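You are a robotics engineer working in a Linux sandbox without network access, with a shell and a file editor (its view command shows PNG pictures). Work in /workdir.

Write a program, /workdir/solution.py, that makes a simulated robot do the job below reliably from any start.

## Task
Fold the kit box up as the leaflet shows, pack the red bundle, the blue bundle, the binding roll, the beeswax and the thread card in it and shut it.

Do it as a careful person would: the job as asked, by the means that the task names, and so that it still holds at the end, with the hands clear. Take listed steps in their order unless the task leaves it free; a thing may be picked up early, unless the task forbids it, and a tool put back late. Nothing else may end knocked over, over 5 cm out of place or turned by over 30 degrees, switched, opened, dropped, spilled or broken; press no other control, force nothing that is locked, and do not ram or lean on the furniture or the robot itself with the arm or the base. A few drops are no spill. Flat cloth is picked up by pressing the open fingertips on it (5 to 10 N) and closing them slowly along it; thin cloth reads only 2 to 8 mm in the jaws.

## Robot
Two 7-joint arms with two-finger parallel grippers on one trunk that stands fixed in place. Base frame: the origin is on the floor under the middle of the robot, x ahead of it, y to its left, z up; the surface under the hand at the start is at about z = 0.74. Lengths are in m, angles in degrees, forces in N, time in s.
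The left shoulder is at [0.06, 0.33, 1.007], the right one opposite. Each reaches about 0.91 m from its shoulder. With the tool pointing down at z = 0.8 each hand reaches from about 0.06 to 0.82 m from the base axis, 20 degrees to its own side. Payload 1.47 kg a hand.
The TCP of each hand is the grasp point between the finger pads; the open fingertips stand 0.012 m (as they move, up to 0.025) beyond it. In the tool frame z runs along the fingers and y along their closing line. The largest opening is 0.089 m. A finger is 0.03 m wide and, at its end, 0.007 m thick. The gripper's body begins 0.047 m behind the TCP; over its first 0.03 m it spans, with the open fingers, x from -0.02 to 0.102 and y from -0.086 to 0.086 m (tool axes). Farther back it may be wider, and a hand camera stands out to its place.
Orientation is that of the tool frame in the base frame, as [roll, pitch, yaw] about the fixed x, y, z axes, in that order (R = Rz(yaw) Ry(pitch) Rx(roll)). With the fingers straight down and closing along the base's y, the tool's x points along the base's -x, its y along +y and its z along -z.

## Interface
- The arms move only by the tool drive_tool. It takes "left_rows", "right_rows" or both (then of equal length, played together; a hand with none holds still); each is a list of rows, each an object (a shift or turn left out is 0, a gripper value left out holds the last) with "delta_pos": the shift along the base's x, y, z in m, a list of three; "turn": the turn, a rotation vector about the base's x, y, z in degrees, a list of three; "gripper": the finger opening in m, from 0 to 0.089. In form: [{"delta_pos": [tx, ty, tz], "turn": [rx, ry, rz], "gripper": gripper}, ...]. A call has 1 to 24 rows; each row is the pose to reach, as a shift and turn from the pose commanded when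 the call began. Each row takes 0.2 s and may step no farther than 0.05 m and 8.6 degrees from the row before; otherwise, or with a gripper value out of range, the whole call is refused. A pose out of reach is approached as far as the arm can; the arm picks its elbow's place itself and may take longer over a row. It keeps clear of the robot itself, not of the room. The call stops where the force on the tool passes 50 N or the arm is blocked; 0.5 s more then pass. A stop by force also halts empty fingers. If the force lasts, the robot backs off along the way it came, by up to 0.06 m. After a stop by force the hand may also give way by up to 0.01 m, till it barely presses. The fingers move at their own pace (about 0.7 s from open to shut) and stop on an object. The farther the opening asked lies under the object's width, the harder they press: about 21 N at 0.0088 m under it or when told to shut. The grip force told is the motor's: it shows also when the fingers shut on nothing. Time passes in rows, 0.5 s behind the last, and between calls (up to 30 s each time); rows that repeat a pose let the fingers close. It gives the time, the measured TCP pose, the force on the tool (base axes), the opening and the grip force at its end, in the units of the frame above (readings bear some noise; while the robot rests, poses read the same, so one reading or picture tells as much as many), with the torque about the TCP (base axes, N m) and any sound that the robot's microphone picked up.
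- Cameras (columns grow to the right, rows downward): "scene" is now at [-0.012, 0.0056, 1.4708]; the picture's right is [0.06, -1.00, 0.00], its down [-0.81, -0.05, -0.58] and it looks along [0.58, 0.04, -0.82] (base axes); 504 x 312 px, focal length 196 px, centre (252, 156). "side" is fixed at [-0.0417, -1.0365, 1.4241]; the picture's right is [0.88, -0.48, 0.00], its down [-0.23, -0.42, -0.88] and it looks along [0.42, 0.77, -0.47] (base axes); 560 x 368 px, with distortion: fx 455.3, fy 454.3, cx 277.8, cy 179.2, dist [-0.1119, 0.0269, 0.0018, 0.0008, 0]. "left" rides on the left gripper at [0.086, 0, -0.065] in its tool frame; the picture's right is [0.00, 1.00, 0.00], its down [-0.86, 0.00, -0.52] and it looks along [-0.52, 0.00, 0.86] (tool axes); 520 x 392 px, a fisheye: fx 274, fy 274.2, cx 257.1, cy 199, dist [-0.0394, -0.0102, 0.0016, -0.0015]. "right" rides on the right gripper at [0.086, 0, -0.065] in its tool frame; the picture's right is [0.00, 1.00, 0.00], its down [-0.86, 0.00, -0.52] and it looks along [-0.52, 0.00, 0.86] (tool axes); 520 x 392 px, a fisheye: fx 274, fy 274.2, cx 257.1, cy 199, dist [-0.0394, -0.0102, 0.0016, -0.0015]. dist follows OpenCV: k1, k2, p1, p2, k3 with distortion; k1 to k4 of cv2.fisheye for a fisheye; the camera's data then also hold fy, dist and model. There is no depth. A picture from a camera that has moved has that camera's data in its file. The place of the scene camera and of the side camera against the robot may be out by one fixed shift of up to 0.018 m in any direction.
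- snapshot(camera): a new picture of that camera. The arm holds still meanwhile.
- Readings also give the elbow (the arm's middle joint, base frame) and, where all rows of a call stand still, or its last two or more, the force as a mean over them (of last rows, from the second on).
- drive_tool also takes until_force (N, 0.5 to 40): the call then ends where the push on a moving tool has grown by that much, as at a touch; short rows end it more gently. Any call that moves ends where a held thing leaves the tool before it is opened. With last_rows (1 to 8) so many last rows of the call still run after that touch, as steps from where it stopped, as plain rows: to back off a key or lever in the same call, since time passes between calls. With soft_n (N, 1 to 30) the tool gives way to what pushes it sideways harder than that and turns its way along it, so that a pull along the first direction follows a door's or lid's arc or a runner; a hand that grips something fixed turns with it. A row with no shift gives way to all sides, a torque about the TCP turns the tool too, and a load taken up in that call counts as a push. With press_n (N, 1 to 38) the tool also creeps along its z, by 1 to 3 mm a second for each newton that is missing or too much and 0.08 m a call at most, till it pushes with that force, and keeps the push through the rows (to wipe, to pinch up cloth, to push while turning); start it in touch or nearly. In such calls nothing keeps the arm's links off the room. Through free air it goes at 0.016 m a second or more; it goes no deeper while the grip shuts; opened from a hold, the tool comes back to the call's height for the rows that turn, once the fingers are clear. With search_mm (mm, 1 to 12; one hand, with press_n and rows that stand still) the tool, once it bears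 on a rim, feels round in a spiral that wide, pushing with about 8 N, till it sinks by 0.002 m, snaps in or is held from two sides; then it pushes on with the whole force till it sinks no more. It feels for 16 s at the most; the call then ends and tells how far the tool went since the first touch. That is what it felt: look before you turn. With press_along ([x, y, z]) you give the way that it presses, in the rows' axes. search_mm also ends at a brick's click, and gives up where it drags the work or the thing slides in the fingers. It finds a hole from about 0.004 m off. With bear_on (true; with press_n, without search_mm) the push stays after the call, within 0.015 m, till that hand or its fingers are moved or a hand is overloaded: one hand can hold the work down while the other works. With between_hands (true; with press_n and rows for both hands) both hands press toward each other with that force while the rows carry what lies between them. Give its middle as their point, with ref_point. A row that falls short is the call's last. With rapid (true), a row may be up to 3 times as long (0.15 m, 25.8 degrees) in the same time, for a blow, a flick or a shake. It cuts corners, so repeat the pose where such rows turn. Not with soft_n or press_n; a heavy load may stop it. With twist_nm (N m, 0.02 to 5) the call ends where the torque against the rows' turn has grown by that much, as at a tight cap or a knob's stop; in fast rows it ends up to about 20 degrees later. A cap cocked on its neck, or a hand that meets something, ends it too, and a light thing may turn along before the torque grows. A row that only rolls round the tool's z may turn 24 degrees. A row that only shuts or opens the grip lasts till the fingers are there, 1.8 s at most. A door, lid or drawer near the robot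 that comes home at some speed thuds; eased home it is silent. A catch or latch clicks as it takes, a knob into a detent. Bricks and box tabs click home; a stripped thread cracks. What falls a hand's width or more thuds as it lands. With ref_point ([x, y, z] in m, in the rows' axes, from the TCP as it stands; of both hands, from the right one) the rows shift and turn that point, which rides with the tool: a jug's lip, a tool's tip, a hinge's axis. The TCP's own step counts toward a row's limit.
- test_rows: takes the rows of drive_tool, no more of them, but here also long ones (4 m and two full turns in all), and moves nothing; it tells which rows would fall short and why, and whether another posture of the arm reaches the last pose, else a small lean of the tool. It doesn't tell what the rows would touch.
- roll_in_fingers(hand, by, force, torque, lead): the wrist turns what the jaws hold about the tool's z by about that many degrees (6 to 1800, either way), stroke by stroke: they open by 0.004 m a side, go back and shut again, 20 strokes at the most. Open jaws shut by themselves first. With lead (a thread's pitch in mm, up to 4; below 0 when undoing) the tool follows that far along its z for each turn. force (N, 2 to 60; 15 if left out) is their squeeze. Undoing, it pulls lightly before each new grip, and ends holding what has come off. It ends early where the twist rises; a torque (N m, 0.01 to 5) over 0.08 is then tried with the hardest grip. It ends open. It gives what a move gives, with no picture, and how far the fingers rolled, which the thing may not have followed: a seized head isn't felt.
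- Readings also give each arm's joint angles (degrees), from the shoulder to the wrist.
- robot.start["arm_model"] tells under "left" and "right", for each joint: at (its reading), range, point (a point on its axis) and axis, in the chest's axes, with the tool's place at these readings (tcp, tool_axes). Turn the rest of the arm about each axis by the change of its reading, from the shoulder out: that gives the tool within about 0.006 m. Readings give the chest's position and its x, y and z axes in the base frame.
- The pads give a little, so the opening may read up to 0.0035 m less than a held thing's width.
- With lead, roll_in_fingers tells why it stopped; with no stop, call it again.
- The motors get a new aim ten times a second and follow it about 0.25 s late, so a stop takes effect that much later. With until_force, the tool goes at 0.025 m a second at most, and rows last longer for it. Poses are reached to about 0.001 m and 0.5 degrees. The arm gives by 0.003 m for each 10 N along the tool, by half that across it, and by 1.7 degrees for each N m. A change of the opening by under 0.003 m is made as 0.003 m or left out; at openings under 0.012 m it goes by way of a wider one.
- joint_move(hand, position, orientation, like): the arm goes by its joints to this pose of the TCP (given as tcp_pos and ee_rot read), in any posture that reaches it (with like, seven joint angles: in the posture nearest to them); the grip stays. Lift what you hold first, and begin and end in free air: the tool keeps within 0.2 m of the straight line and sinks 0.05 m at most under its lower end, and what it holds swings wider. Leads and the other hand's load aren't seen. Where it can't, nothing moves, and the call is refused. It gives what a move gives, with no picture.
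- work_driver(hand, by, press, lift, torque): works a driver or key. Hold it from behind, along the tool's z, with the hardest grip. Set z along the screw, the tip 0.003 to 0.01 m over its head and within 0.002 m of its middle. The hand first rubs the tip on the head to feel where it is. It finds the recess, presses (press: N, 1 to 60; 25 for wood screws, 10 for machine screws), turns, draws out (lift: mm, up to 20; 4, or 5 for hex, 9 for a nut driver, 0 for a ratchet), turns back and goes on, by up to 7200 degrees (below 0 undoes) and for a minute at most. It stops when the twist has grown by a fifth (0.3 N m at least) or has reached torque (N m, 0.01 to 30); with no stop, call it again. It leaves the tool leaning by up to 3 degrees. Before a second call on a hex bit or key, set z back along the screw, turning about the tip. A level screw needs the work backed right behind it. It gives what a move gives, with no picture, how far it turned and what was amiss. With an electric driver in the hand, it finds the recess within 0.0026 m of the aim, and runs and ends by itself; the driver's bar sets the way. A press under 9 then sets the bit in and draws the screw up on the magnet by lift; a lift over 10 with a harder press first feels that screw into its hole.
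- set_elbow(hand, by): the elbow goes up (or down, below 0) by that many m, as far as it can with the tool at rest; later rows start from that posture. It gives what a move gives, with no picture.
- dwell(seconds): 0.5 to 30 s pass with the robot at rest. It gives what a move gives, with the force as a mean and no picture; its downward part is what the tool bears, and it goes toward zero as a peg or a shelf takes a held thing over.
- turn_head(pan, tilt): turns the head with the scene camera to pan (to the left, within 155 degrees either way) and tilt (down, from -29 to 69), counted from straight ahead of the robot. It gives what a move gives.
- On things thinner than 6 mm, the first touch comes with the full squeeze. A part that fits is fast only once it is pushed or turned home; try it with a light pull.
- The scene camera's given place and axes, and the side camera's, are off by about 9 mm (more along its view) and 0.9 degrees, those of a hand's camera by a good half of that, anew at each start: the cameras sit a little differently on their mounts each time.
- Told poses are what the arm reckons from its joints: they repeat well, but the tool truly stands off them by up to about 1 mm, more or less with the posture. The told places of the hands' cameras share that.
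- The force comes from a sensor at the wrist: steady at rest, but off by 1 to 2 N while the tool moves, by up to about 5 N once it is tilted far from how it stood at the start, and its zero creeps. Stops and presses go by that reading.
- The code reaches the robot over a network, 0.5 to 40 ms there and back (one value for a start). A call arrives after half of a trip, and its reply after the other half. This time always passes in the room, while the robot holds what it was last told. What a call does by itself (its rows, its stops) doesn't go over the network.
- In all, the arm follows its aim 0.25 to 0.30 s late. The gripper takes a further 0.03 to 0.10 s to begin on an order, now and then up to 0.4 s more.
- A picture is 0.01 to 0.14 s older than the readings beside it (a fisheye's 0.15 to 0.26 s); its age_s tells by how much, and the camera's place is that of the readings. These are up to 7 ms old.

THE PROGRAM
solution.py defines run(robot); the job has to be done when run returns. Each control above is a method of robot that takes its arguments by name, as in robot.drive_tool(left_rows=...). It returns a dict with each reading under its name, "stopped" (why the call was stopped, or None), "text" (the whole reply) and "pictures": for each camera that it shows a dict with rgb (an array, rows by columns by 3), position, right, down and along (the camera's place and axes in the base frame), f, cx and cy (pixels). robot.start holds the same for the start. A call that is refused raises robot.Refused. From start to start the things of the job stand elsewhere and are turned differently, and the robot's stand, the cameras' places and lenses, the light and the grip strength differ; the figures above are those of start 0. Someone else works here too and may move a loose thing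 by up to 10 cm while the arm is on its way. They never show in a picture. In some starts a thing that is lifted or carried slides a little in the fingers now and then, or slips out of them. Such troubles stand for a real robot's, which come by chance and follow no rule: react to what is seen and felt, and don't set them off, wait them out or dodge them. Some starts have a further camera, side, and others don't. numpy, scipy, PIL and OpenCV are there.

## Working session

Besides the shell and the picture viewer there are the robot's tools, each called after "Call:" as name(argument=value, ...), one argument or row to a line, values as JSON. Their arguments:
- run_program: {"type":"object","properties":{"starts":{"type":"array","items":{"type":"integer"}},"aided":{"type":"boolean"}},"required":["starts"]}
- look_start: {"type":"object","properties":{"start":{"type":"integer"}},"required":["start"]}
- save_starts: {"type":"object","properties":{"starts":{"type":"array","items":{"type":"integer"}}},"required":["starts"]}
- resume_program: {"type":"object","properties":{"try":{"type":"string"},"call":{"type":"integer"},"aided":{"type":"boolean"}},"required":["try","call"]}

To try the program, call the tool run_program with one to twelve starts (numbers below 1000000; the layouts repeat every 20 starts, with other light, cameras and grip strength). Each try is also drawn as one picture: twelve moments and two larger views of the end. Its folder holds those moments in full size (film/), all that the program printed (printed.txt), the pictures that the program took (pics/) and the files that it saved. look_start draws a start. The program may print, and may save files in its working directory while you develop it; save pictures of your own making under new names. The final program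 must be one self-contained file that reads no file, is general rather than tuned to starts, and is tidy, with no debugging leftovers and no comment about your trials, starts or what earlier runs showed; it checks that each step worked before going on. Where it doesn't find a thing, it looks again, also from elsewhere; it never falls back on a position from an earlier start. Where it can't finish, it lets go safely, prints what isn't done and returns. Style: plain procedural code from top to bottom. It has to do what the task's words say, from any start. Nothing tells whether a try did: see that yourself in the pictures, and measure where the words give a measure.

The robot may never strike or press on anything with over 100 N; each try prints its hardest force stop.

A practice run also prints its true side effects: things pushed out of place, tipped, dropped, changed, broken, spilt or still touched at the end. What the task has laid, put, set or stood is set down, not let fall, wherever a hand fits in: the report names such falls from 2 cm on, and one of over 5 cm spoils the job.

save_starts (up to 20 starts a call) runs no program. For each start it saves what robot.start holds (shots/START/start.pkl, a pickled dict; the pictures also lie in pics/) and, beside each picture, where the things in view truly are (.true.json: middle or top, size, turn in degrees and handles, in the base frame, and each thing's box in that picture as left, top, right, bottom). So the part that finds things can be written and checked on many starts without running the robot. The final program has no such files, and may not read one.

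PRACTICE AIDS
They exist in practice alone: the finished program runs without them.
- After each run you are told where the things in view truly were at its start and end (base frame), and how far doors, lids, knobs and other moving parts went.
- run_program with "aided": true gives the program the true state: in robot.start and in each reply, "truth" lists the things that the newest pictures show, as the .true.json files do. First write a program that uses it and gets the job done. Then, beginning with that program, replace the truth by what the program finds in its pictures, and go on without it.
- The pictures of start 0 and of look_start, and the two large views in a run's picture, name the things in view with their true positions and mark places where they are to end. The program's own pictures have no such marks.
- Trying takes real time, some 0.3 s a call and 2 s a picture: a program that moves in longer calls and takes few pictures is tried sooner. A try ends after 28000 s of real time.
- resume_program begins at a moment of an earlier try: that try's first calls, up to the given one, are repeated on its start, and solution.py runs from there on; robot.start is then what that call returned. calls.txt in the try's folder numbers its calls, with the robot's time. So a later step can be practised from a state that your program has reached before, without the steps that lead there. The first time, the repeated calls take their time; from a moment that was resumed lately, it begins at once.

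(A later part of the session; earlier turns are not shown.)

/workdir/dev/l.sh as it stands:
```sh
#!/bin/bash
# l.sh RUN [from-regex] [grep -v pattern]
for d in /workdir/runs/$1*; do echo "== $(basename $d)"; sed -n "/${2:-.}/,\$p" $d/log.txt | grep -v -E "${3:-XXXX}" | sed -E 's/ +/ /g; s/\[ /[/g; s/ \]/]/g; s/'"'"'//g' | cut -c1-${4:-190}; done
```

Call:
resume_program(
  try="046_start72",
  call=497,
  aided=true,
)

```text
start 72: the program ran to its end; ended at 1075 s after 209 calls; force stops 0; side effects: none; picture: runs/052_start72/film.png
truly, at the start (base frame, m): kit box middle [0.525, 0.019, 0.741], turned 20.0 degrees; red bundle middle [0.428, 0.453, 0.749], turned -141.0 degrees; kit box inside top [0.524, 0.02, 0.743], turned 20.0 degrees; blue bundle middle [0.678, 0.504, 0.749], turned -109.0 degrees; binding roll middle [0.712, -0.183, 0.75], turned 115.0 degrees; beeswax middle [0.573, -0.255, 0.749], turned 169.0 degrees; thread card middle [0.37, -0.237, 0.748], turned 124.0 degrees; kit box left front ear middle [0.458, -0.136, 0.741], turned to -0.0 degrees (shut 90.0, open 0.0); kit box left side middle [0.416, -0.021, 0.741], turned to 0.0 degrees (shut 90.0, open 0.0); kit box front wall middle [0.566, -0.095, 0.741], turned to -0.0 degrees (shut 90.0, open 0.0); kit box wall top middle [0.575, -0.121, 0.741], turned to -0.0 degrees (shut 90.0, open 0.0); kit box inner wall middle [0.584, -0.146, 0.741], turned to 0.0 degrees (shut 90.0, open 0.0); kit box lid middle [0.444, 0.241, 0.741], turned to 0.0 degrees (shut 90.0, open 0.0); kit box left lid wing middle [0.344, 0.208, 0.741], turned to 0.0 degrees (shut 90.0, open 0.0); kit box lid flap middle [0.407, 0.345, 0.741], turned to 0.0 degrees (shut 90.0, open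 0.0); kit box back wall middle [0.484, 0.132, 0.741], turned to -0.0 degrees (shut 90.0, open 0.0)
truly, at the end (base frame, m): kit box middle [0.5, -0.087, 0.741], turned -2.0 degrees; red bundle middle [0.547, -0.046, 0.752], turned 88.0 degrees; kit box inside top [0.5, -0.086, 0.743], turned -2.0 degrees; blue bundle middle [0.466, -0.078, 0.752], turned 178.0 degrees; binding roll middle [0.462, -0.027, 0.753], turned -174.0 degrees; beeswax middle [0.541, -0.135, 0.752], turned 175.0 degrees; thread card middle [0.458, -0.138, 0.751], turned 178.0 degrees; kit box lid middle [0.5, -0.08, 0.788], turned to 93.3 degrees (shut 90.0, open 0.0); kit box wall top middle [0.496, -0.181, 0.79], turned to 86.5 degrees (shut 90.0, open 0.0); kit box right lid wing middle [0.587, -0.087, 0.769], turned to 88.2 degrees (shut 90.0, open 0.0); kit box right side middle [0.591, -0.091, 0.766], turned to 89.3 degrees (shut 90.0, open 0.0); kit box right front ear middle [0.558, -0.183, 0.766], turned to 89.6 degrees (shut 90.0, open 0.0); kit box lid flap middle [0.496, -0.173, 0.768], turned to 86.4 degrees (shut 90.0, open 0.0); kit box inner wall middle [0.496, -0.177, 0.766], turned to 92.6 degrees (shut 90.0, open 0.0); kit box right back ear middle [0.568, 0.003, 0.766], turned to 89.5 degrees (shut 90.0, open 0.0); kit box front wall middle [0.496, -0.184, 0.766], turned to 89.4 degrees (shut 90.0, open 0.0)
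truly, parts that move: kit box left front ear turns from 90 (shut) to 0 (open) degrees: -0 at the start, -23.5 to 153.3 on the way, 89.6 at the end; kit box left side turns from 90 (shut) to 0 (open) degrees: 0 at the start, 0 to 144.5 on the way, 89.3 at the end; kit box front wall turns from 90 (shut) to 0 (open) degrees: -0 at the start, -0 to 90.6 on the way, 89.4 at the end; kit box wall top turns from 90 (shut) to 0 (open) degrees: -0 at the start, -0.1 to 87.9 on the way, 86.5 at the end; kit box inner wall turns from 90 (shut) to 0 (open) degrees: 0 at the start, 0 to 124 on the way, 92.6 at the end; kit box lid turns from 90 (shut) to 0 (open) degrees: 0 at the start, -3.1 to 93.3 on the way, 93.3 at the end; kit box left lid wing turns from 90 (shut) to 0 (open) degrees: 0 at the start, 0 to 164.4 on the way, 97.4 at the end; kit box lid flap turns from 90 (shut) to 0 (open) degrees: 0 at the start, 0 to 105.6 on the way, 86.4 at the end
```

```bash
cd /workdir && dev/l.sh $(ls runs | tail -1) . 'spot|gripped|set t' 170
```

```text
== 052_start72
9 the back wall t=747.6 real=0
 fit#1 296/12 1.00px at [0.495 -0.09] -2.3 err [2.9 -0.4] -0.3 {flap: 61.4, wall top: 86.7, near side: 89.1, inner wall: 92.4, front wall: 89.4, near front ear: 89.6, far
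 grip t=763.1 l [0.3 -328.8 14.4] F [0.4 -1.9 2.5] 0.0029 
 raise t=778.9 l [-1.2 -86.3 242.7] F [0.1 -0.5 2.7] 0.0029 
 true {flap: 32.1, back wall: 82.5} 
 lowered t=794.7 l [-0.1 -328.2 14.5] F [-0. -2.6 2.5] 0.0029 
 true {flap: 90.7, lid: -3.1} 
 fit#5 848/5 0.75px at [0.497 -0.091] -2.1 err [3.2 -0.5] -0.1 fw=90(89) bw=0(3) l=-1(-3) f=58(60) fs=94(89) fw=90(88) {flap: 60.4, back wall: 2.8, far back ear: 89.0, ne
10 packing the red bundle t=811.1 real=132
 lies off slot [1.3 -2.2] 0.752
11 packing the blue bundle t=844.7 real=179
 lies off slot [-1.5 -0.3] 0.752
12 packing the binding roll t=874.4 real=222
 lies off slot [-0.3 2.9] 0.753
13 packing the beeswax t=907.0 real=268
 lies off slot [1.5 -0.1] 0.752
14 packing the thread card t=931.0 real=303
 lies off slot [-0.3 0.9] 0.751
15 shutting the lid t=955.5 real=341
 fit#17 195/8 1.23px at [0.5 -0.091] -2.0 err [2.6 -1.4] -0.0 
 grip t=970.4 l [0.2 -328.6 14.3] F [0.4 -2.9 0.1] 0.0029 
 raise t=987.0 l [-0.4 -85. 242.4] F [-3.7 -0.9 0.6] 0.0032 
 true {flap: 31.8, back wall: 84.4} 
 lowered t=989.9 l [1.3 -223.3 201.7] F [1.3 -1.8 2.8] 0.0032 
 true {flap: 67.3, lid: 3.6} 
 fit#21 876/4 0.74px at [0.502 -0.091] -2.2 err [3. -0.7] 0.8 fw=90(89) bw=32(34) l=1(-1) f=61(60) fs=94(89) fw=90(88) {flap: 60.4, back wall: 33.6, lid: -0.9}
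 fit#23 507/1 0.75px at [0.502 -0.091] -2.1 err [3.1 -1.4] 0.9 
 pinned t=1021.7 r [1.2 93.8 49.7] F [-3.2 1.9 10.9] 0.0 
 shut t=1032.0 l [-0.2 -36.7 115.6] F [-0.3 -0.7 0.6] 0.0694 
 true {front wall: 90.5, far front ear: 90.8, lid: 47.0} 
 shut 160 t=1035.9 l [1.2 -64.2 56.5] F [0.8 0.9 5.2] 0.072 
 true {front wall: 89.4, near back ear: 89.4, back wall: 87.5, lid: 72.9} 
 tuck t=1041.8 r [-1.2 83.8 81.6] F [0.7 5.4 0.8] 0.0 
 t=1041.8 l [1.2 -66.5 55.4] F [-0.3 -2.4 5.] 0.072 
 true {flap: 95.9, far front ear: 89.6, back wall: 85.4, lid: 75.6} 
 down t=1044.3 r [-1.3 88.2 52.3] F [-1. 3.7 3.7] 0.0 
 t=1044.3 l [1.2 -65.9 50.3] F [-0.4 -2.7 4.4] 0.0723 
 true {back wall: 86.5, lid: 83.7} 
 shut t=1059.0 l [1.6 -65.5 43.7] F [-0.6 -0.8 5.8] 0.072 
 true {lid: 93.2} 
 fit#27 1109/6 0.72px at [0.503 -0.089] -2.5 err [3.4 -1.6] -0.5 bw=86(87) l=90(93) {flap: 86.4}
end 1074.5 real=606
```

```bash
cd /workdir && cat dev/t.py | head -c 600; echo; cat dev/build.sh; wc -l dev/src/*.py
```

```text
def run(robot): dev_run(robot, 9, 99, '800495bd070000000000007d94288c03626f78947d94288c066d6964646c65948c166e756d70792e5f636f72652e6d756c74696172726179948c0c5f7265636f6e7374727563749493948c056e756d7079948c076e6461727261799493944b0085944301629487945294284b014b02859468078c0564747970659493948c02663894898887945294284b038c013c944e4e4e4affffffff4affffffff4b007494628943101f1f5dfc2cb5df3f64cfca9aa72db7bf947494628c05666f6c6473947d94288c05666c6f6f72944700000000000000008c0a66726f6e742077616c6c9468048c067363616c617294939468108c02663894898887945294284b0368144e4e4e4affffffff4affffffff4b007494624308e2905990d
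#!/bin/bash
cd /workdir; cat dev/src/[1-8]*.py ${1:-dev/t.py} > solution.py; python3 -m py_compile solution.py
  309 dev/src/10_motion.py
  330 dev/src/20_see.py
  252 dev/src/25_things.py
  140 dev/src/28_stock.py
  314 dev/src/30_fold.py
   32 dev/src/40_pack.py
   68 dev/src/50_run.py
   84 dev/src/80_dev.py
 1529 total
```

```bash
cd /workdir && cat dev/src/10_motion.py
```

```text
import math
import re
from itertools import product
from types import SimpleNamespace

import cv2
import numpy as np
from scipy.ndimage import map_coordinates
from scipy.optimize import least_squares
from scipy.spatial.distance import cdist
from scipy.spatial.transform import Rotation

HANDS = ("left", "right")
SHOULDER = {"left": np.array([0.06, 0.33]), "right": np.array([0.06, -0.33])}
SHOULDER_HEIGHT = 1.007
OUTWARD = {"left": 1, "right": -1}
WIDE = 0.089            # largest opening of the fingers
FINGER = 0.007          # thickness of a fingertip
UP = np.array([0.0, 0.0, 1.0])

# What is known of the robot, the table and the box; filled in as the job goes on.
rig = SimpleNamespace()
table = SimpleNamespace()
box = SimpleNamespace()


class Setback(Exception):
    """A step did not turn out as it should."""


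# ---------------------------------------------------------------- small maths

def vec(*values):
    return np.array(values, float)


def sin(degrees):
    return np.sin(np.radians(degrees))


def cos(degrees):
    return np.cos(np.radians(degrees))


def wrap(degrees, period=360.0):
    return (degrees + period / 2) % period - period / 2


def heading(direction):
    return math.degrees(math.atan2(direction[1], direction[0]))


def toward(degrees):
    return vec(cos(degrees), sin(degrees))


def turned(rotation_vector):
    return Rotation.from_rotvec(rotation_vector, degrees=True).as_matrix()


def turn_of(matrix):
    return Rotation.from_matrix(matrix).as_rotvec(degrees=True)


# ---------------------------------------------------------------- moving the hands
# A hand's pose is seven numbers: the point midway between the fingertips' ends (x, y, z),
# the heading of its camera side, the lean of the hand's top toward x and y, and the opening.

def finger_reach(opening):
    """How far the fingertips stand beyond the TCP."""
    return math.sqrt(0.055 ** 2 - ((opening - 0.018) / 2) ** 2) - 0.0296


def tool_frame(pose):
    axes = turned([-pose[5], pose[4], 0]) @ turned([0, 0, pose[3]]) @ np.diag([1.0, -1.0, -1.0])
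    return pose[:3] - axes[:, 2] * finger_reach(pose[6]), axes


def unwound(hand, pose):
    """The same pose with its heading counted within the wrist's range."""
    pose = np.array(pose, float)
    outward = heading(pose[:2] - SHOULDER[hand])
    pose[3] = outward + wrap(pose[3] - outward)
    return pose


def spare_reach(hand, pose):
    """How much farther the arm could stretch from this pose."""
    tcp, axes = tool_frame(pose)
    wrist = tcp - 0.247 * axes[:, 2] - np.r_[SHOULDER[hand], SHOULDER_HEIGHT]
    along = wrist @ axes[:, 2]
    return 0.638 - math.hypot(np.linalg.norm(wrist - along * axes[:, 2]) - 0.076, along)


def within_reach(hand, pose):
    """The same pose, leaning toward the shoulder as far as the arm's length asks for."""
    pose = unwound(hand, pose)
    for _ in range(40):
        if spare_reach(hand, pose) >= 0:
            break
        pose[4:6] += toward(heading(SHOULDER[hand] - pose[:2]))
    return pose


def measured(hand):
    """The hand's pose by the latest readings."""
    axes = Rotation.from_euler("xyz", rig.reading[hand + "_ee_rot"], degrees=True).as_matrix()
    tilt = math.degrees(math.acos(min(1.0, -axes[2, 2])))
    lean = tilt * toward(heading(-axes[:, 2]))
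    bearing = heading(turned([lean[1], -lean[0], 0]) @ axes[:, 0])
    opening = rig.goal[hand][6]
    tip = np.array(rig.reading[hand + "_tcp_pos"]) + axes[:, 2] * finger_reach(opening)
    return np.r_[tip, rig.goal[hand][3] + wrap(bearing - rig.goal[hand][3]), lean, opening]


def force(hand):
    """The force on the hand, less what it read when it was last free."""
    reading = rig.reading.get(hand + "_mean force", rig.reading[hand + "_force"])
    return np.array(reading) - rig.tare[hand]


def tare(hand):
    wait(0.5)
    rig.tare[hand] = rig.tare[hand] + force(hand)


def wait(seconds):
    rig.reading = rig.robot.dwell(seconds=seconds)


def play(ways, again=3, **options):
    """Play a list of poses for one hand or both, one a row. Returns why it stopped short, or None."""
    count = max(map(len, ways.values()))
    ways = {hand: way + way[-1:] * (count - len(way)) for hand, way in ways.items()}
    for first in range(0, count, 24):
        rows = {}
        for hand, way in ways.items():
            p0, r0 = tool_frame(rig.goal[hand])
            rows[hand + "_rows"] = batch = []
            for pose in way[first:first + 24]:
                p1, r1 = tool_frame(pose)
                batch.append({"delta_pos": (p1 - p0).tolist(), "turn": turn_of(r1 @ r0.T).tolist()})
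                if pose[6] != rig.goal[hand][6]:
                    batch[-1]["gripper"] = float(np.clip(pose[6], 0, WIDE))
                rig.goal[hand] = pose
        rig.reading = rig.robot.drive_tool(**rows, **options)
        dev_joints()
        rig.clicks += rig.reading["text"].count("click")
        why = rig.reading["stopped"] or ("out of reach" if "out of reach" in rig.reading["text"] else None)
        if why or "press_n" in options:
            for hand in ways:
                rig.goal[hand] = measured(hand)
        if why:
            dev_why(why)
            parted = re.search(r"row (\d+).*left the tool", why)
            if parted and rig.holding and rig.holding[0] in ways:
                dev_log("slip", rig.holding[0])
                raise Setback(f"the {rig.holding[1]} slipped out of the fingers")
            if not parted or not again:
                return why.split(";")[0]
            # Card that comes away from fingers that only bore on it is no reason to stop.
            rest = first + int(parted[1]) - 1
            return play({hand: stepped(rig.goal[hand], way[rest:]) for hand, way in ways.items()}, again - 1, **options)
    return None


def stepped(last, poses, step=0.04, spin=8.0):
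    """The poses, with as many put in between as the rows' limits ask for."""
    way = []
    for pose in poses:
        swing = abs(pose[3] - last[3]) + np.linalg.norm(pose[4:6] - last[4:6])
        span = max(np.linalg.norm(tool_frame(pose)[0] - tool_frame(last)[0]), np.linalg.norm(pose[:3] - last[:3]))
        count = max(1, math.ceil(max(span / step, swing / spin) - 1e-6))
        way += [last + (pose - last) * k / count for k in range(1, count)] + [pose]
        last = pose
    return way


def follow(hand, poses, step=0.04, **options):
    """Take the hand through the poses. Returns why it stopped short, or None."""
    return play({hand: stepped(rig.goal[hand], poses, step)}, **options)


def move_both(*stations):
    """Take both hands at once through these stations, each a pose for each hand."""
    ways = {hand: [] for hand in HANDS}
    for station in stations:
        for hand, way in ways.items():
            way += stepped((way or [rig.goal[hand]])[-1], [within_reach(hand, station[hand])])
        count = max(map(len, ways.values()))
        for way in ways.values():
            way += way[-1:] * (count - len(way))
    why = play(ways)
    if why:
        raise Setback(f"the hands stopped short ({why})")


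def shift(hand, by, **options):
    return follow(hand, [moved(rig.goal[hand], by)], **options)


def move(hand, poses, **options):
    """Like follow, for motions that must not stop short."""
    why = follow(hand, [within_reach(hand, pose) for pose in poses], **options)
    if why:
        raise Setback(f"the {hand} hand stopped short ({why})")


def at_height(pose, height):
    return np.r_[pose[:2], table.top + height, pose[3:]]


def square_up(hand):
    """In free air, bring the elbow back over the line from the shoulder to the hand if it has swung away from there."""
    joints = rig.reading[hand + "_joint angles"]
    if abs(joints[2]) < 30:
        return
    lift(hand, np.clip(rig.goal[hand][2] - table.top + 0.05 * (abs(joints[2]) > 50), 0.12, 0.28))
    outward = heading(rig.goal[hand][:2] - SHOULDER[hand])
    upright = vec(-OUTWARD[hand] * outward, 15, 0, joints[3], 0, joints[5], OUTWARD[hand] * (rig.goal[hand][3] - outward))
    tcp, axes = tool_frame(rig.goal[hand])
    try:
        rig.reading = rig.robot.joint_move(hand=hand, position=tcp.tolist(), like=upright.tolist(),
                                           orientation=Rotation.from_matrix(axes).as_euler("xyz", degrees=True).tolist())
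    except rig.robot.Refused as refusal:
        dev_refused(refusal)
        return
    dev_elbow(hand, joints)
    rig.goal[hand] = measured(hand)


def other(hand):
    return HANDS[hand == "left"]


def raised(pose, height):
    return at_height(pose, max(height, pose[2] - table.top))


def moved(pose, by):
    return pose + np.r_[by, np.zeros(7 - len(by))]


def opened(pose, opening):
    return np.r_[pose[:6], opening]


def lift(hand, height):
    """Raise the hand into free air, where its measured pose is the commanded one again; aside if it can't go straight up."""
    for aside in (0, 0, 0.03, 0.05, 0.05):
        if rig.goal[hand][2] > table.top + height - 0.004:
            return
        follow(hand, [within_reach(hand, moved(raised(rig.goal[hand], height), (0, aside * OUTWARD[hand])))] * 2)
        rig.goal[hand] = measured(hand)
    raise Setback(f"the {hand} hand cannot rise")


def bring_both(poses):
    """Take both hands to these poses, keeping them high and well apart on the way."""
    for hand in HANDS:
        lift(hand, box.headroom)
    move_both(*({hand: moved(raised(station[hand], box.headroom), (0, 0.12 * OUTWARD[hand])) for hand in HANDS}
                for station in (rig.goal, poses)))
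    for hand in HANDS:
        square_up(hand)
    move_both({hand: raised(poses[hand], box.headroom) for hand in HANDS}, poses)


def touch_down(hand, depth, push=3.0):
    """Lower the hand until it touches something. Returns whether it did."""
    tare(hand)
    start = rig.goal[hand]
    touched = shift(hand, -depth * UP, until_force=push)
    rig.goal[hand] = np.r_[start[:2], rig.goal[hand][2], start[3:]]
    return bool(touched)


def bear_down(hand, push):
    """Press straight down with this force and keep pressing."""
    ease = np.zeros(3)
    for _ in range(3):
        follow(hand, [moved(rig.goal[hand], ease)] * 5, press_n=push, press_along=[0, 0, -1], bear_on=True)
        ease = force(hand) * vec(0.0003, 0.0003, 0)
        if np.linalg.norm(ease) < 0.0008 and force(hand)[2] > 0.8 * push:
            return


# ---------------------------------------------------------------- the box's own frame
# u runs away from the robot along the front crease, v toward the front wall, and heights count
# from the table. With the lid on the left the frame is a mirror image and the hands change roles.

def box_axes():
    return np.c_[toward(box.turn), box.mirror * toward(box.turn + 90)]


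def at(place, bearing, lean=(0, 0), opening=0.0):
    """A hand's pose, given in the box's frame."""
    axes = box_axes()
    return np.r_[box.middle + axes @ place[:2], table.top + place[2],
                 box.turn + box.mirror * bearing, axes @ lean, opening]


def own_side(hand):
    """+1 for the hand on the front wall's side of the box, -1 for the other."""
    return 1 if hand == box.front_hand else -1


def in_base(direction):
    return np.r_[box_axes() @ direction[:2], direction[2] if len(direction) > 2 else 0.0]
```

```bash
cd /workdir && cat dev/src/20_see.py
```

```text
# ---------------------------------------------------------------- pictures
UNSEEN, OTHER, MAT, TAPE, CARD, WHITE, RED, BLUE, YELLOW, ORANGE, PURPLE = range(11)
BLOOM = 0.5                     # pixels by which bright card spreads over the darker mat
MAT_TINT = vec(-0.26, 0.23)     # log(red / green) and log(blue / green) of the table's mat


def as_view(hand, shot):
    """A hand camera's picture with its pixels sorted by colour; the mat serves as the white balance."""
    rgb = cv2.GaussianBlur(shot["rgb"].astype(np.float32), (0, 0), 0.7) + 4
    tint = np.log(rgb[..., ::2] / rgb[..., 1:2])
    mat = (tint[..., 0] < -0.12) & (tint[..., 1] > 0.1) & (rgb[..., 2] > 60)
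    if mat.mean() > 0.04:
        rig.balance[hand] = np.median(tint[mat], axis=0) - MAT_TINT, np.median(rgb[mat][:, 1])
    cast, level = rig.balance[hand]
    red, blue = np.moveaxis(tint - cast, 2, 0)
    light = rgb.max(axis=2) / level
    rows, columns = np.indices(light.shape)
    rules = {
        UNSEEN: (light < 0.3) | (rows > 335) | (np.hypot(rows - shot["cy"], columns - shot["cx"]) > 0.93 * shot["f"]),
        RED: (red > 0.55) & (abs(blue) < 0.3 * red),
        PURPLE: (red > 0.08) & (blue > 0.35),
        BLUE: (red < -0.1) & (blue > -red) & (blue > np.interp(light, (0.9, 1.4, 1.9), (0.45, 0.33, 0.22))) & (light > 0.75),
        MAT: (red < -0.05) & (blue > 0.03) & (blue - red > 0.14),
        WHITE: (abs(red) < 0.13) & (abs(blue) < 0.17) & (light > 1.25),
        YELLOW: (red > -0.15) & (blue < -0.66) & (blue < -4.2 * red),
        TAPE: (red > -0.15) & (blue < -0.3) & (blue < -4.2 * red),
        ORANGE: (red > 0.12) & (blue < -0.52) & (light > 1.15),
        CARD: (red > 0.085) & (blue < -0.17),
    }
    return SimpleNamespace(hand=hand, shot=shot, warmth=rgb[..., 0] - rgb[..., 2], green=rgb[..., 1],
                           colour=np.select(list(rules.values()), list(rules), OTHER).astype(np.uint8))


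def look(*hands):
    """Let the arms come to rest and take a picture with each of these hands."""
    wait(0.6)
    for hand in hands:
        rig.goal[hand] = measured(hand)
    return [as_view(hand, dev_shot(hand)) for hand in hands]


def camera_frame(view):
    """The camera's place and axes, corrected for how it truly sits on its mount."""
    axes = np.c_[view.shot["right"], view.shot["down"], view.shot["along"]]
    mount = rig.mount[view.hand]
    return view.shot["position"] + axes @ mount[:3], axes @ turned(mount[3:])


def project(view, points):
    """The pixels at which a fisheye picture shows these points."""
    place, axes = camera_frame(view)
    local = (points - place) @ axes
    aside = np.hypot(local[..., 0], local[..., 1]) + 1e-9
    angle = np.minimum(np.arctan2(aside, local[..., 2]), 1.4)
    stretch = angle * np.polyval(np.r_[view.shot["dist"][::-1], 1], angle ** 2) / aside
    return local[..., :2] * stretch[..., None] * (view.shot["f"], view.shot["fy"]) + (view.shot["cx"], view.shot["cy"])


def sample(image, pixels, order=0):
    return map_coordinates(image, [pixels[..., 1], pixels[..., 0]], order=order)


def grid(low, high, step):
    return np.stack(np.meshgrid(*(np.arange(a, b, step) for a, b in zip(low, high)), indexing="ij"), axis=-1)


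def from_above(view, places, height):
    """The colours that the picture shows at these places of a level plane."""
    return sample(view.colour, project(view, np.dstack([places, np.full(places.shape[:2], table.top + height)])))


def rated(colours, ratings, otherwise):
    """A number for each colour; what is unseen counts for nothing."""
    values = np.full(PURPLE + 1, otherwise, np.float32)
    values[[UNSEEN, *ratings]] = [0, *ratings.values()]
    return values[colours]


def spun(points, degrees):
    return points @ turned([0, 0, degrees])[:2, :2].T


def rectangle(length, width):
    return vec((1, 1), (-1, 1), (-1, -1), (1, -1)) * (length / 2, width / 2)


def best_match(places, layers, turns, margin):
    """Where and how turned a shape best covers high ratings and has low ones round it.

    Each layer is a map of ratings over `places` and the shape's polygons. Returns the score, the place and the turn.
    """
    step = places[1, 0, 0] - places[0, 0, 0]
    best = -np.inf, None, None
    for turn in turns:
        scores = 0
        for ratings, polygons in layers:
            half = math.ceil((max(np.linalg.norm(p, axis=1).max() for p in polygons) + margin) / step) + 1
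            fine = np.zeros((6 * half + 3,) * 2, np.uint8)
            for polygon in polygons:
                cv2.fillPoly(fine, [np.round((spun(polygon, turn)[:, ::-1] / step + half) * 48 + 16).astype(np.int32)], 1, shift=4)
            ring = (cv2.distanceTransform(1 - fine, cv2.DIST_L2, 3) < 3 * margin / step) & (fine == 0)
            stencil = 9 * cv2.resize(fine / fine.sum() - ring / ring.sum(), (2 * half + 1,) * 2, interpolation=cv2.INTER_AREA)
            scores = scores + cv2.filter2D(ratings, -1, stencil, borderType=cv2.BORDER_CONSTANT)
        peak = np.unravel_index(scores.argmax(), scores.shape)
        if scores[peak] > best[0]:
            best = float(scores[peak]), places[peak], float(turn)
    return best


# ---------------------------------------------------------------- the table, the leaflet and the loose things
LEAFLET = vec(0.193, 0.42, 0.265)   # depth, width and height of its sloping stand

# The outlines have the direction in which the fingers close as their x; `period` is the turn after which they look the same.
THINGS = {
    "red bundle": SimpleNamespace(colour=RED, outline=rectangle(0.048, 0.09), height=0.018, period=180),
    "blue bundle": SimpleNamespace(colour=BLUE, outline=rectangle(0.048, 0.09), height=0.018, period=180),
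    "binding roll": SimpleNamespace(colour=YELLOW, outline=0.0242 * toward(np.arange(7.5, 360, 15)).T, height=0.02, period=15),
    "beeswax": SimpleNamespace(colour=ORANGE, outline=0.025 * toward(np.arange(30, 360, 60)).T, height=0.018, period=60),
    "thread card": SimpleNamespace(colour=PURPLE, outline=rectangle(0.044, 0.056), height=0.016, period=180),
}


def find_table(views):
    """Measure where the mat ends at the front and at both sides."""
    places = grid((0.1, -1.0), (0.8, 1.1), 0.004)
    seen = np.array([from_above(view, places, 0) for view in views])
    votes = rated(seen, {MAT: 1, TAPE: 0, YELLOW: 0, WHITE: 0, CARD: -0.1}, -1).sum(axis=0).clip(-1, 1)
    xs, ys = places[:, 0, 0], places[0, :, 1]
    table.edge = xs[np.cumsum(votes[:, abs(ys - 0.07) < 0.45].sum(axis=1)).argmin()]
    tally = np.cumsum(votes[abs(xs - table.edge - 0.17) < 0.13].sum(axis=0))
    table.right, table.left = ys[tally[ys < 0].argmin()], ys[tally.argmax()]


def find_leaflet(views):
    """Measure where the leaflet stands, by the line on which it meets the mat."""
    places = grid((table.edge + 0.2, -0.6), (table.edge + 0.9, 0.7), 0.005)
    seen = np.array([from_above(view, places, 0) for view in views])
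    ratings = np.where((seen == MAT).any(axis=0), -1, (seen == WHITE).any(axis=0)).astype(np.float32)
    foot = rectangle(0.08, LEAFLET[1]) + (0.04, 0)
    score, place, turn = best_match(places, [(ratings, [foot])], np.arange(-30, 31, 2), 0.02)
    if score > 0.35:
        table.leaflet = SimpleNamespace(place=place + toward(turn) * LEAFLET[0] / 2, turn=turn)


def spot(view, name, low, high, lifted=0.0):
    """Look for a thing within a rectangle of the table. Returns the match's score, its place and its turn."""
    thing = THINGS[name]
    height = lifted + thing.height * 0.7

    def match(places, turns):
        colours = from_above(view, places, height)
        step = places[1, 0, 0] - places[0, 0, 0]
        disc = cv2.getStructuringElement(cv2.MORPH_ELLIPSE, (2 * round(0.014 / step) + 1,) * 2)
        near = cv2.dilate((colours == thing.colour).astype(np.uint8), disc)
        own = (cv2.erode(near, disc) > 0) | (near > 0) & (colours == WHITE)
        ratings = np.where(own, 1, rated(colours, {}, -1))
        return best_match(places, [(ratings, [thing.outline])], turns, 0.007)
    _, place, turn = match(grid(low, high, 0.004), np.arange(0, thing.period, 15))
    return match(grid(place - 0.07, place + 0.07, 0.001), turn + np.arange(-16, 17, 2) * (thing.period > 15))


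def find_thing(views, name, low, high, sure=1.25):
    """Note where a thing lies, if one of the pictures shows it within this rectangle. Returns whether one does."""
    low, high = np.maximum(low, (table.edge, table.right)), np.minimum(high, (1.05, table.left))
    score, place, turn = max((spot(view, name, low, high) for view in views), key=lambda match: match[0])
    dev_spot(name, score, place, turn, sure)
    if score > sure:
        THINGS[name].place, THINGS[name].turn = place, turn
    return score > sure


# ---------------------------------------------------------------- the blank, panel by panel

def panel(parent, out, crease, corners, symmetric=False):
    """A panel that hangs on `parent` by a crease that far along `out`; lengths are given in mm."""
    corners = vec(*corners) / 1000
    if symmetric:
        corners = np.r_[corners, corners[::-1] * (-1, 1)]
    points, runs = [], []
    for a, b in zip(corners, np.roll(corners, -1, axis=0)):
        count = math.ceil(np.linalg.norm(b - a) / 0.006)
        points += [a + (b - a) * (k + 0.5) / count for k in range(count)]
        runs += [(b - a) / np.linalg.norm(b - a)] * count
    rim = np.concatenate([np.linspace(a, b, 6)[:-1] for a, b in zip(corners, np.roll(corners, -1, axis=0))])
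    return SimpleNamespace(parent=parent, out=vec(*out, 0), crease=crease / 1000, rim=rim, points=vec(*points), runs=vec(*runs))


BOARD = 0.003           # thickness of the card
SIDES = {1: "far", -1: "near"}
FRONT = ("front wall", "wall top", "inner wall")
PANELS = {
    "floor": panel(None, (0, 0), 0, [(91.5, -96.6), (91.5, 96.6)], True),
    "front wall": panel("floor", (0, 1), 96.6, [(93.5, 96.6), (93.5, 144.6)], True),
    "wall top": panel("front wall", (0, 1), 144.6, [(89.3, 144.6), (89.3, 151.3)], True),
    "inner wall": panel("wall top", (0, 1), 151.3, [(89.3, 151.3), (87, 198), (67, 198), (66, 200.8), (35, 200.8), (34, 198)], True),
    "back wall": panel("floor", (0, -1), 96.6, [(91.5, -96.6), (91.5, -144.6)], True),
    "lid": panel("back wall", (0, -1), 144.6, [(87, -144.6), (87, -327.6)], True),
    "flap": panel("lid", (0, -1), 327.6, [(81.5, -327.6), (71, -366)], True),
}
for sign, word in SIDES.items():
    for part, hangs_on, way_out, distance, shape in (
            ("side", "floor", (sign, 0), 91.5, [(91.5, -94.5), (140, -94.5), (140, 94.5), (91.5, 94.5)]),
            ("front ear", word + " side", (0, 1), 93.2, [(95.8, 93.2), (138, 93.2), (138, 135), (127.5, 153.6), (95.8, 153.6)]),
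            ("back ear", word + " side", (0, -1), 93.2, [(94.5, -93.2), (137.5, -93.2), (137, -130), (127, -148.5), (94.5, -148.5)]),
            ("wing", "lid", (sign, 0), 87, [(87, -150), (98.5, -154), (109, -164), (118, -177.5), (126, -192), (126, -305), (87, -320)])):
        PANELS[f"{word} {part}"] = panel(hangs_on, way_out, distance, [(sign * u, v) for u, v in shape])


def panel_frames():
    """For each panel the matrix and the shift that take a point of the flat blank to where it is now."""
    level = np.eye(3)
    level[:2, :2] = box_axes()
    frames = {"floor": (level, np.r_[box.middle, table.top + BOARD / 2])}
    for name, part in list(PANELS.items())[1:]:
        axes, origin = frames[part.parent]
        bend, crease = turned(np.cross(part.out, UP) * box.folds[name]), part.out * part.crease
        frames[name] = axes @ bend, origin + axes @ (crease - bend @ crease)
    return frames


def placed(frame, flat, face=0.0):
    return flat @ frame[0][:, :2].T + frame[0][:, 2] * face * BOARD / 2 + frame[1]


def outline_points(view):
    """The points of the panels' edges that should stand out against the table in this picture.

    Returns their panels' numbers, their places on the flat blank, their pixels and their outward normals.
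    """
    frames = panel_frames()
    covered = np.zeros(view.colour.shape, np.uint8)
    found = []
    for number, (name, part) in enumerate(PANELS.items()):
        for face in (-1, 1):
            cv2.fillPoly(covered, [np.round(16 * project(view, placed(frames[name], part.rim, face))).astype(np.int32)], 1, shift=4)
        lower, upper = (project(view, placed(frames[name], part.points, face)) for face in (-1, 1))
        along = project(view, placed(frames[name], part.points + 0.001 * part.runs, 1)) - upper
        for normal in (along[:, ::-1] * (1, -1), along[:, ::-1] * (-1, 1)):
            normal = normal / (np.linalg.norm(normal, axis=1, keepdims=True) + 1e-9)
            face = np.sign(((upper - lower) * normal).sum(axis=1, keepdims=True))
            found.append(np.c_[np.full(len(face), number), part.points, face * BOARD / 2, np.where(face > 0, upper, lower), normal])
    found = np.concatenate(found)
    pixels, normals = found[:, 4:6], found[:, 6:]
    found = found[(sample(view.colour, pixels + 4 * normals) != UNSEEN) & (sample(view.colour, pixels - 4 * normals) != UNSEEN)
                  & (sum(sample(covered, pixels + gap * normals) for gap in (2.5, 5)) == 0)]
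    return found[:, 0].astype(int), found[:, 1:4], found[:, 4:6], found[:, 6:]


def nearest_edges(view, pixels, normals, reach):
    """How far along each normal the picture changes from card to mat or tape; NaN where it doesn't within reach."""
    offsets = np.arange(-reach - 3, reach + 3.1, 0.25)
    line = pixels[:, None] + offsets[:, None] * normals[:, None]
    warmth, green, colour = sample(view.warmth, line, 1), sample(view.green, line, 1), sample(view.colour, line)
    to_mat = (warmth[:, 8:-16] - warmth[:, 16:-8]) * (colour[:, 24:] == MAT)
    to_tape = (green[:, 16:-8] - green[:, 8:-16]) * (colour[:, 24:] == TAPE)
    step = (to_mat + 2 * to_tape) * np.isin(colour[:, :-24], (CARD, ORANGE))
    best = np.arange(len(step)), step.argmax(axis=1)
    return np.where(step[best] > 12, offsets[12:-12][best[1]] - BLOOM * np.sign(to_mat[best] - to_tape[best]), np.nan)


def fit_box(views, loose=(), calibrate=False):
    """Fit the box's place, the angles of the `loose` folds and, if asked, the cameras' mounts to the outline in the pictures.

    Returns whether the pictures bear the result out.
    """
    def take(change):
        values = start + change * doubt
        box.middle, box.turn = values[:2], values[2]
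        box.folds.update(zip(loose, values[3:]))
        if calibrate:
            rig.mount = dict(zip(HANDS, values[-12:].reshape(2, 6)))

    def misses(change):
        take(change)
        axes, origins = map(np.array, zip(*panel_frames().values()))
        return np.concatenate([((project(view, np.einsum("nij,nj->ni", axes[number], flat) + origins[number]) - pixels) * normals).sum(axis=1)
                               for view, number, flat, pixels, normals in matches] + [change])
    start = np.r_[box.middle, box.turn, [box.folds[name] for name in loose], np.ravel([rig.mount[hand] for hand in HANDS] * calibrate)]
    doubt = np.r_[0.004, 0.004, 1.5, [8.0] * len(loose), ([0.003] * 3 + [0.4] * 3) * 2 * calibrate]
    change = np.zeros(len(start))
    for reach in (20, 12, 6, 3):
        matches = []
        for view in views:
            number, flat, pixels, normals = outline_points(view)
            offset = nearest_edges(view, pixels, normals, reach)
            kept = np.isfinite(offset)
            matches.append((view, number[kept], flat[kept], (pixels + offset[:, None] * normals)[kept], normals[kept]))
        change = least_squares(misses, change, loss="soft_l1", f_scale=0.7, max_nfev=12).x
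        take(change)
    right, wrong = outline_agreement(views)
    dev_fit(misses(change), right, wrong, loose)
    if right >= 20 and wrong <= 0.12 * right:
        return True
    take(0.0)
    return False


def outline_agreement(views):
    """At how many points the pictures bear the box's outline out, and at how many they show the mat within it."""
    right = wrong = 0
    for view in views:
        _, _, pixels, normals = outline_points(view)
        inside, outside = (sample(view.colour, pixels + gap * normals) for gap in (-3, 3))
        right += np.sum(np.isin(inside, (CARD, ORANGE)) & np.isin(outside, (MAT, TAPE)))
        wrong += np.sum(inside == MAT)
    return right, wrong


def guess_folds(views):
    """Take that one of the guesses at the folds with which the outline agrees best."""
    def agreement(guess):
        box.folds.update(guess)
        return np.subtract(*outline_agreement(views))
    box.folds.update(max(box.guesses, key=agreement, default={}))


def search_box(views, turns):
    """Search the whole table for the box, folded as it is now and turned from where it was by one of `turns`."""
    places = grid((0.1, -0.7), (1.0, 0.8), 0.006)
    frames = panel_frames()
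    layers = []
    for view in views:
        eye = camera_frame(view)[0]
        rims = [placed(frames[name], part.rim) - eye for name, part in PANELS.items()]
        shadows = [eye[:2] + rim[:, :2] * ((table.top - eye[2]) / np.minimum(rim[:, 2:], -0.1)) - box.middle for rim in rims]
        layers.append((rated(from_above(view, places, 0), {CARD: 1, MAT: -1}, 0), shadows))
    _, box.middle, turn = best_match(places, layers, turns, 0.02)
    box.turn = wrap(box.turn + turn)
```

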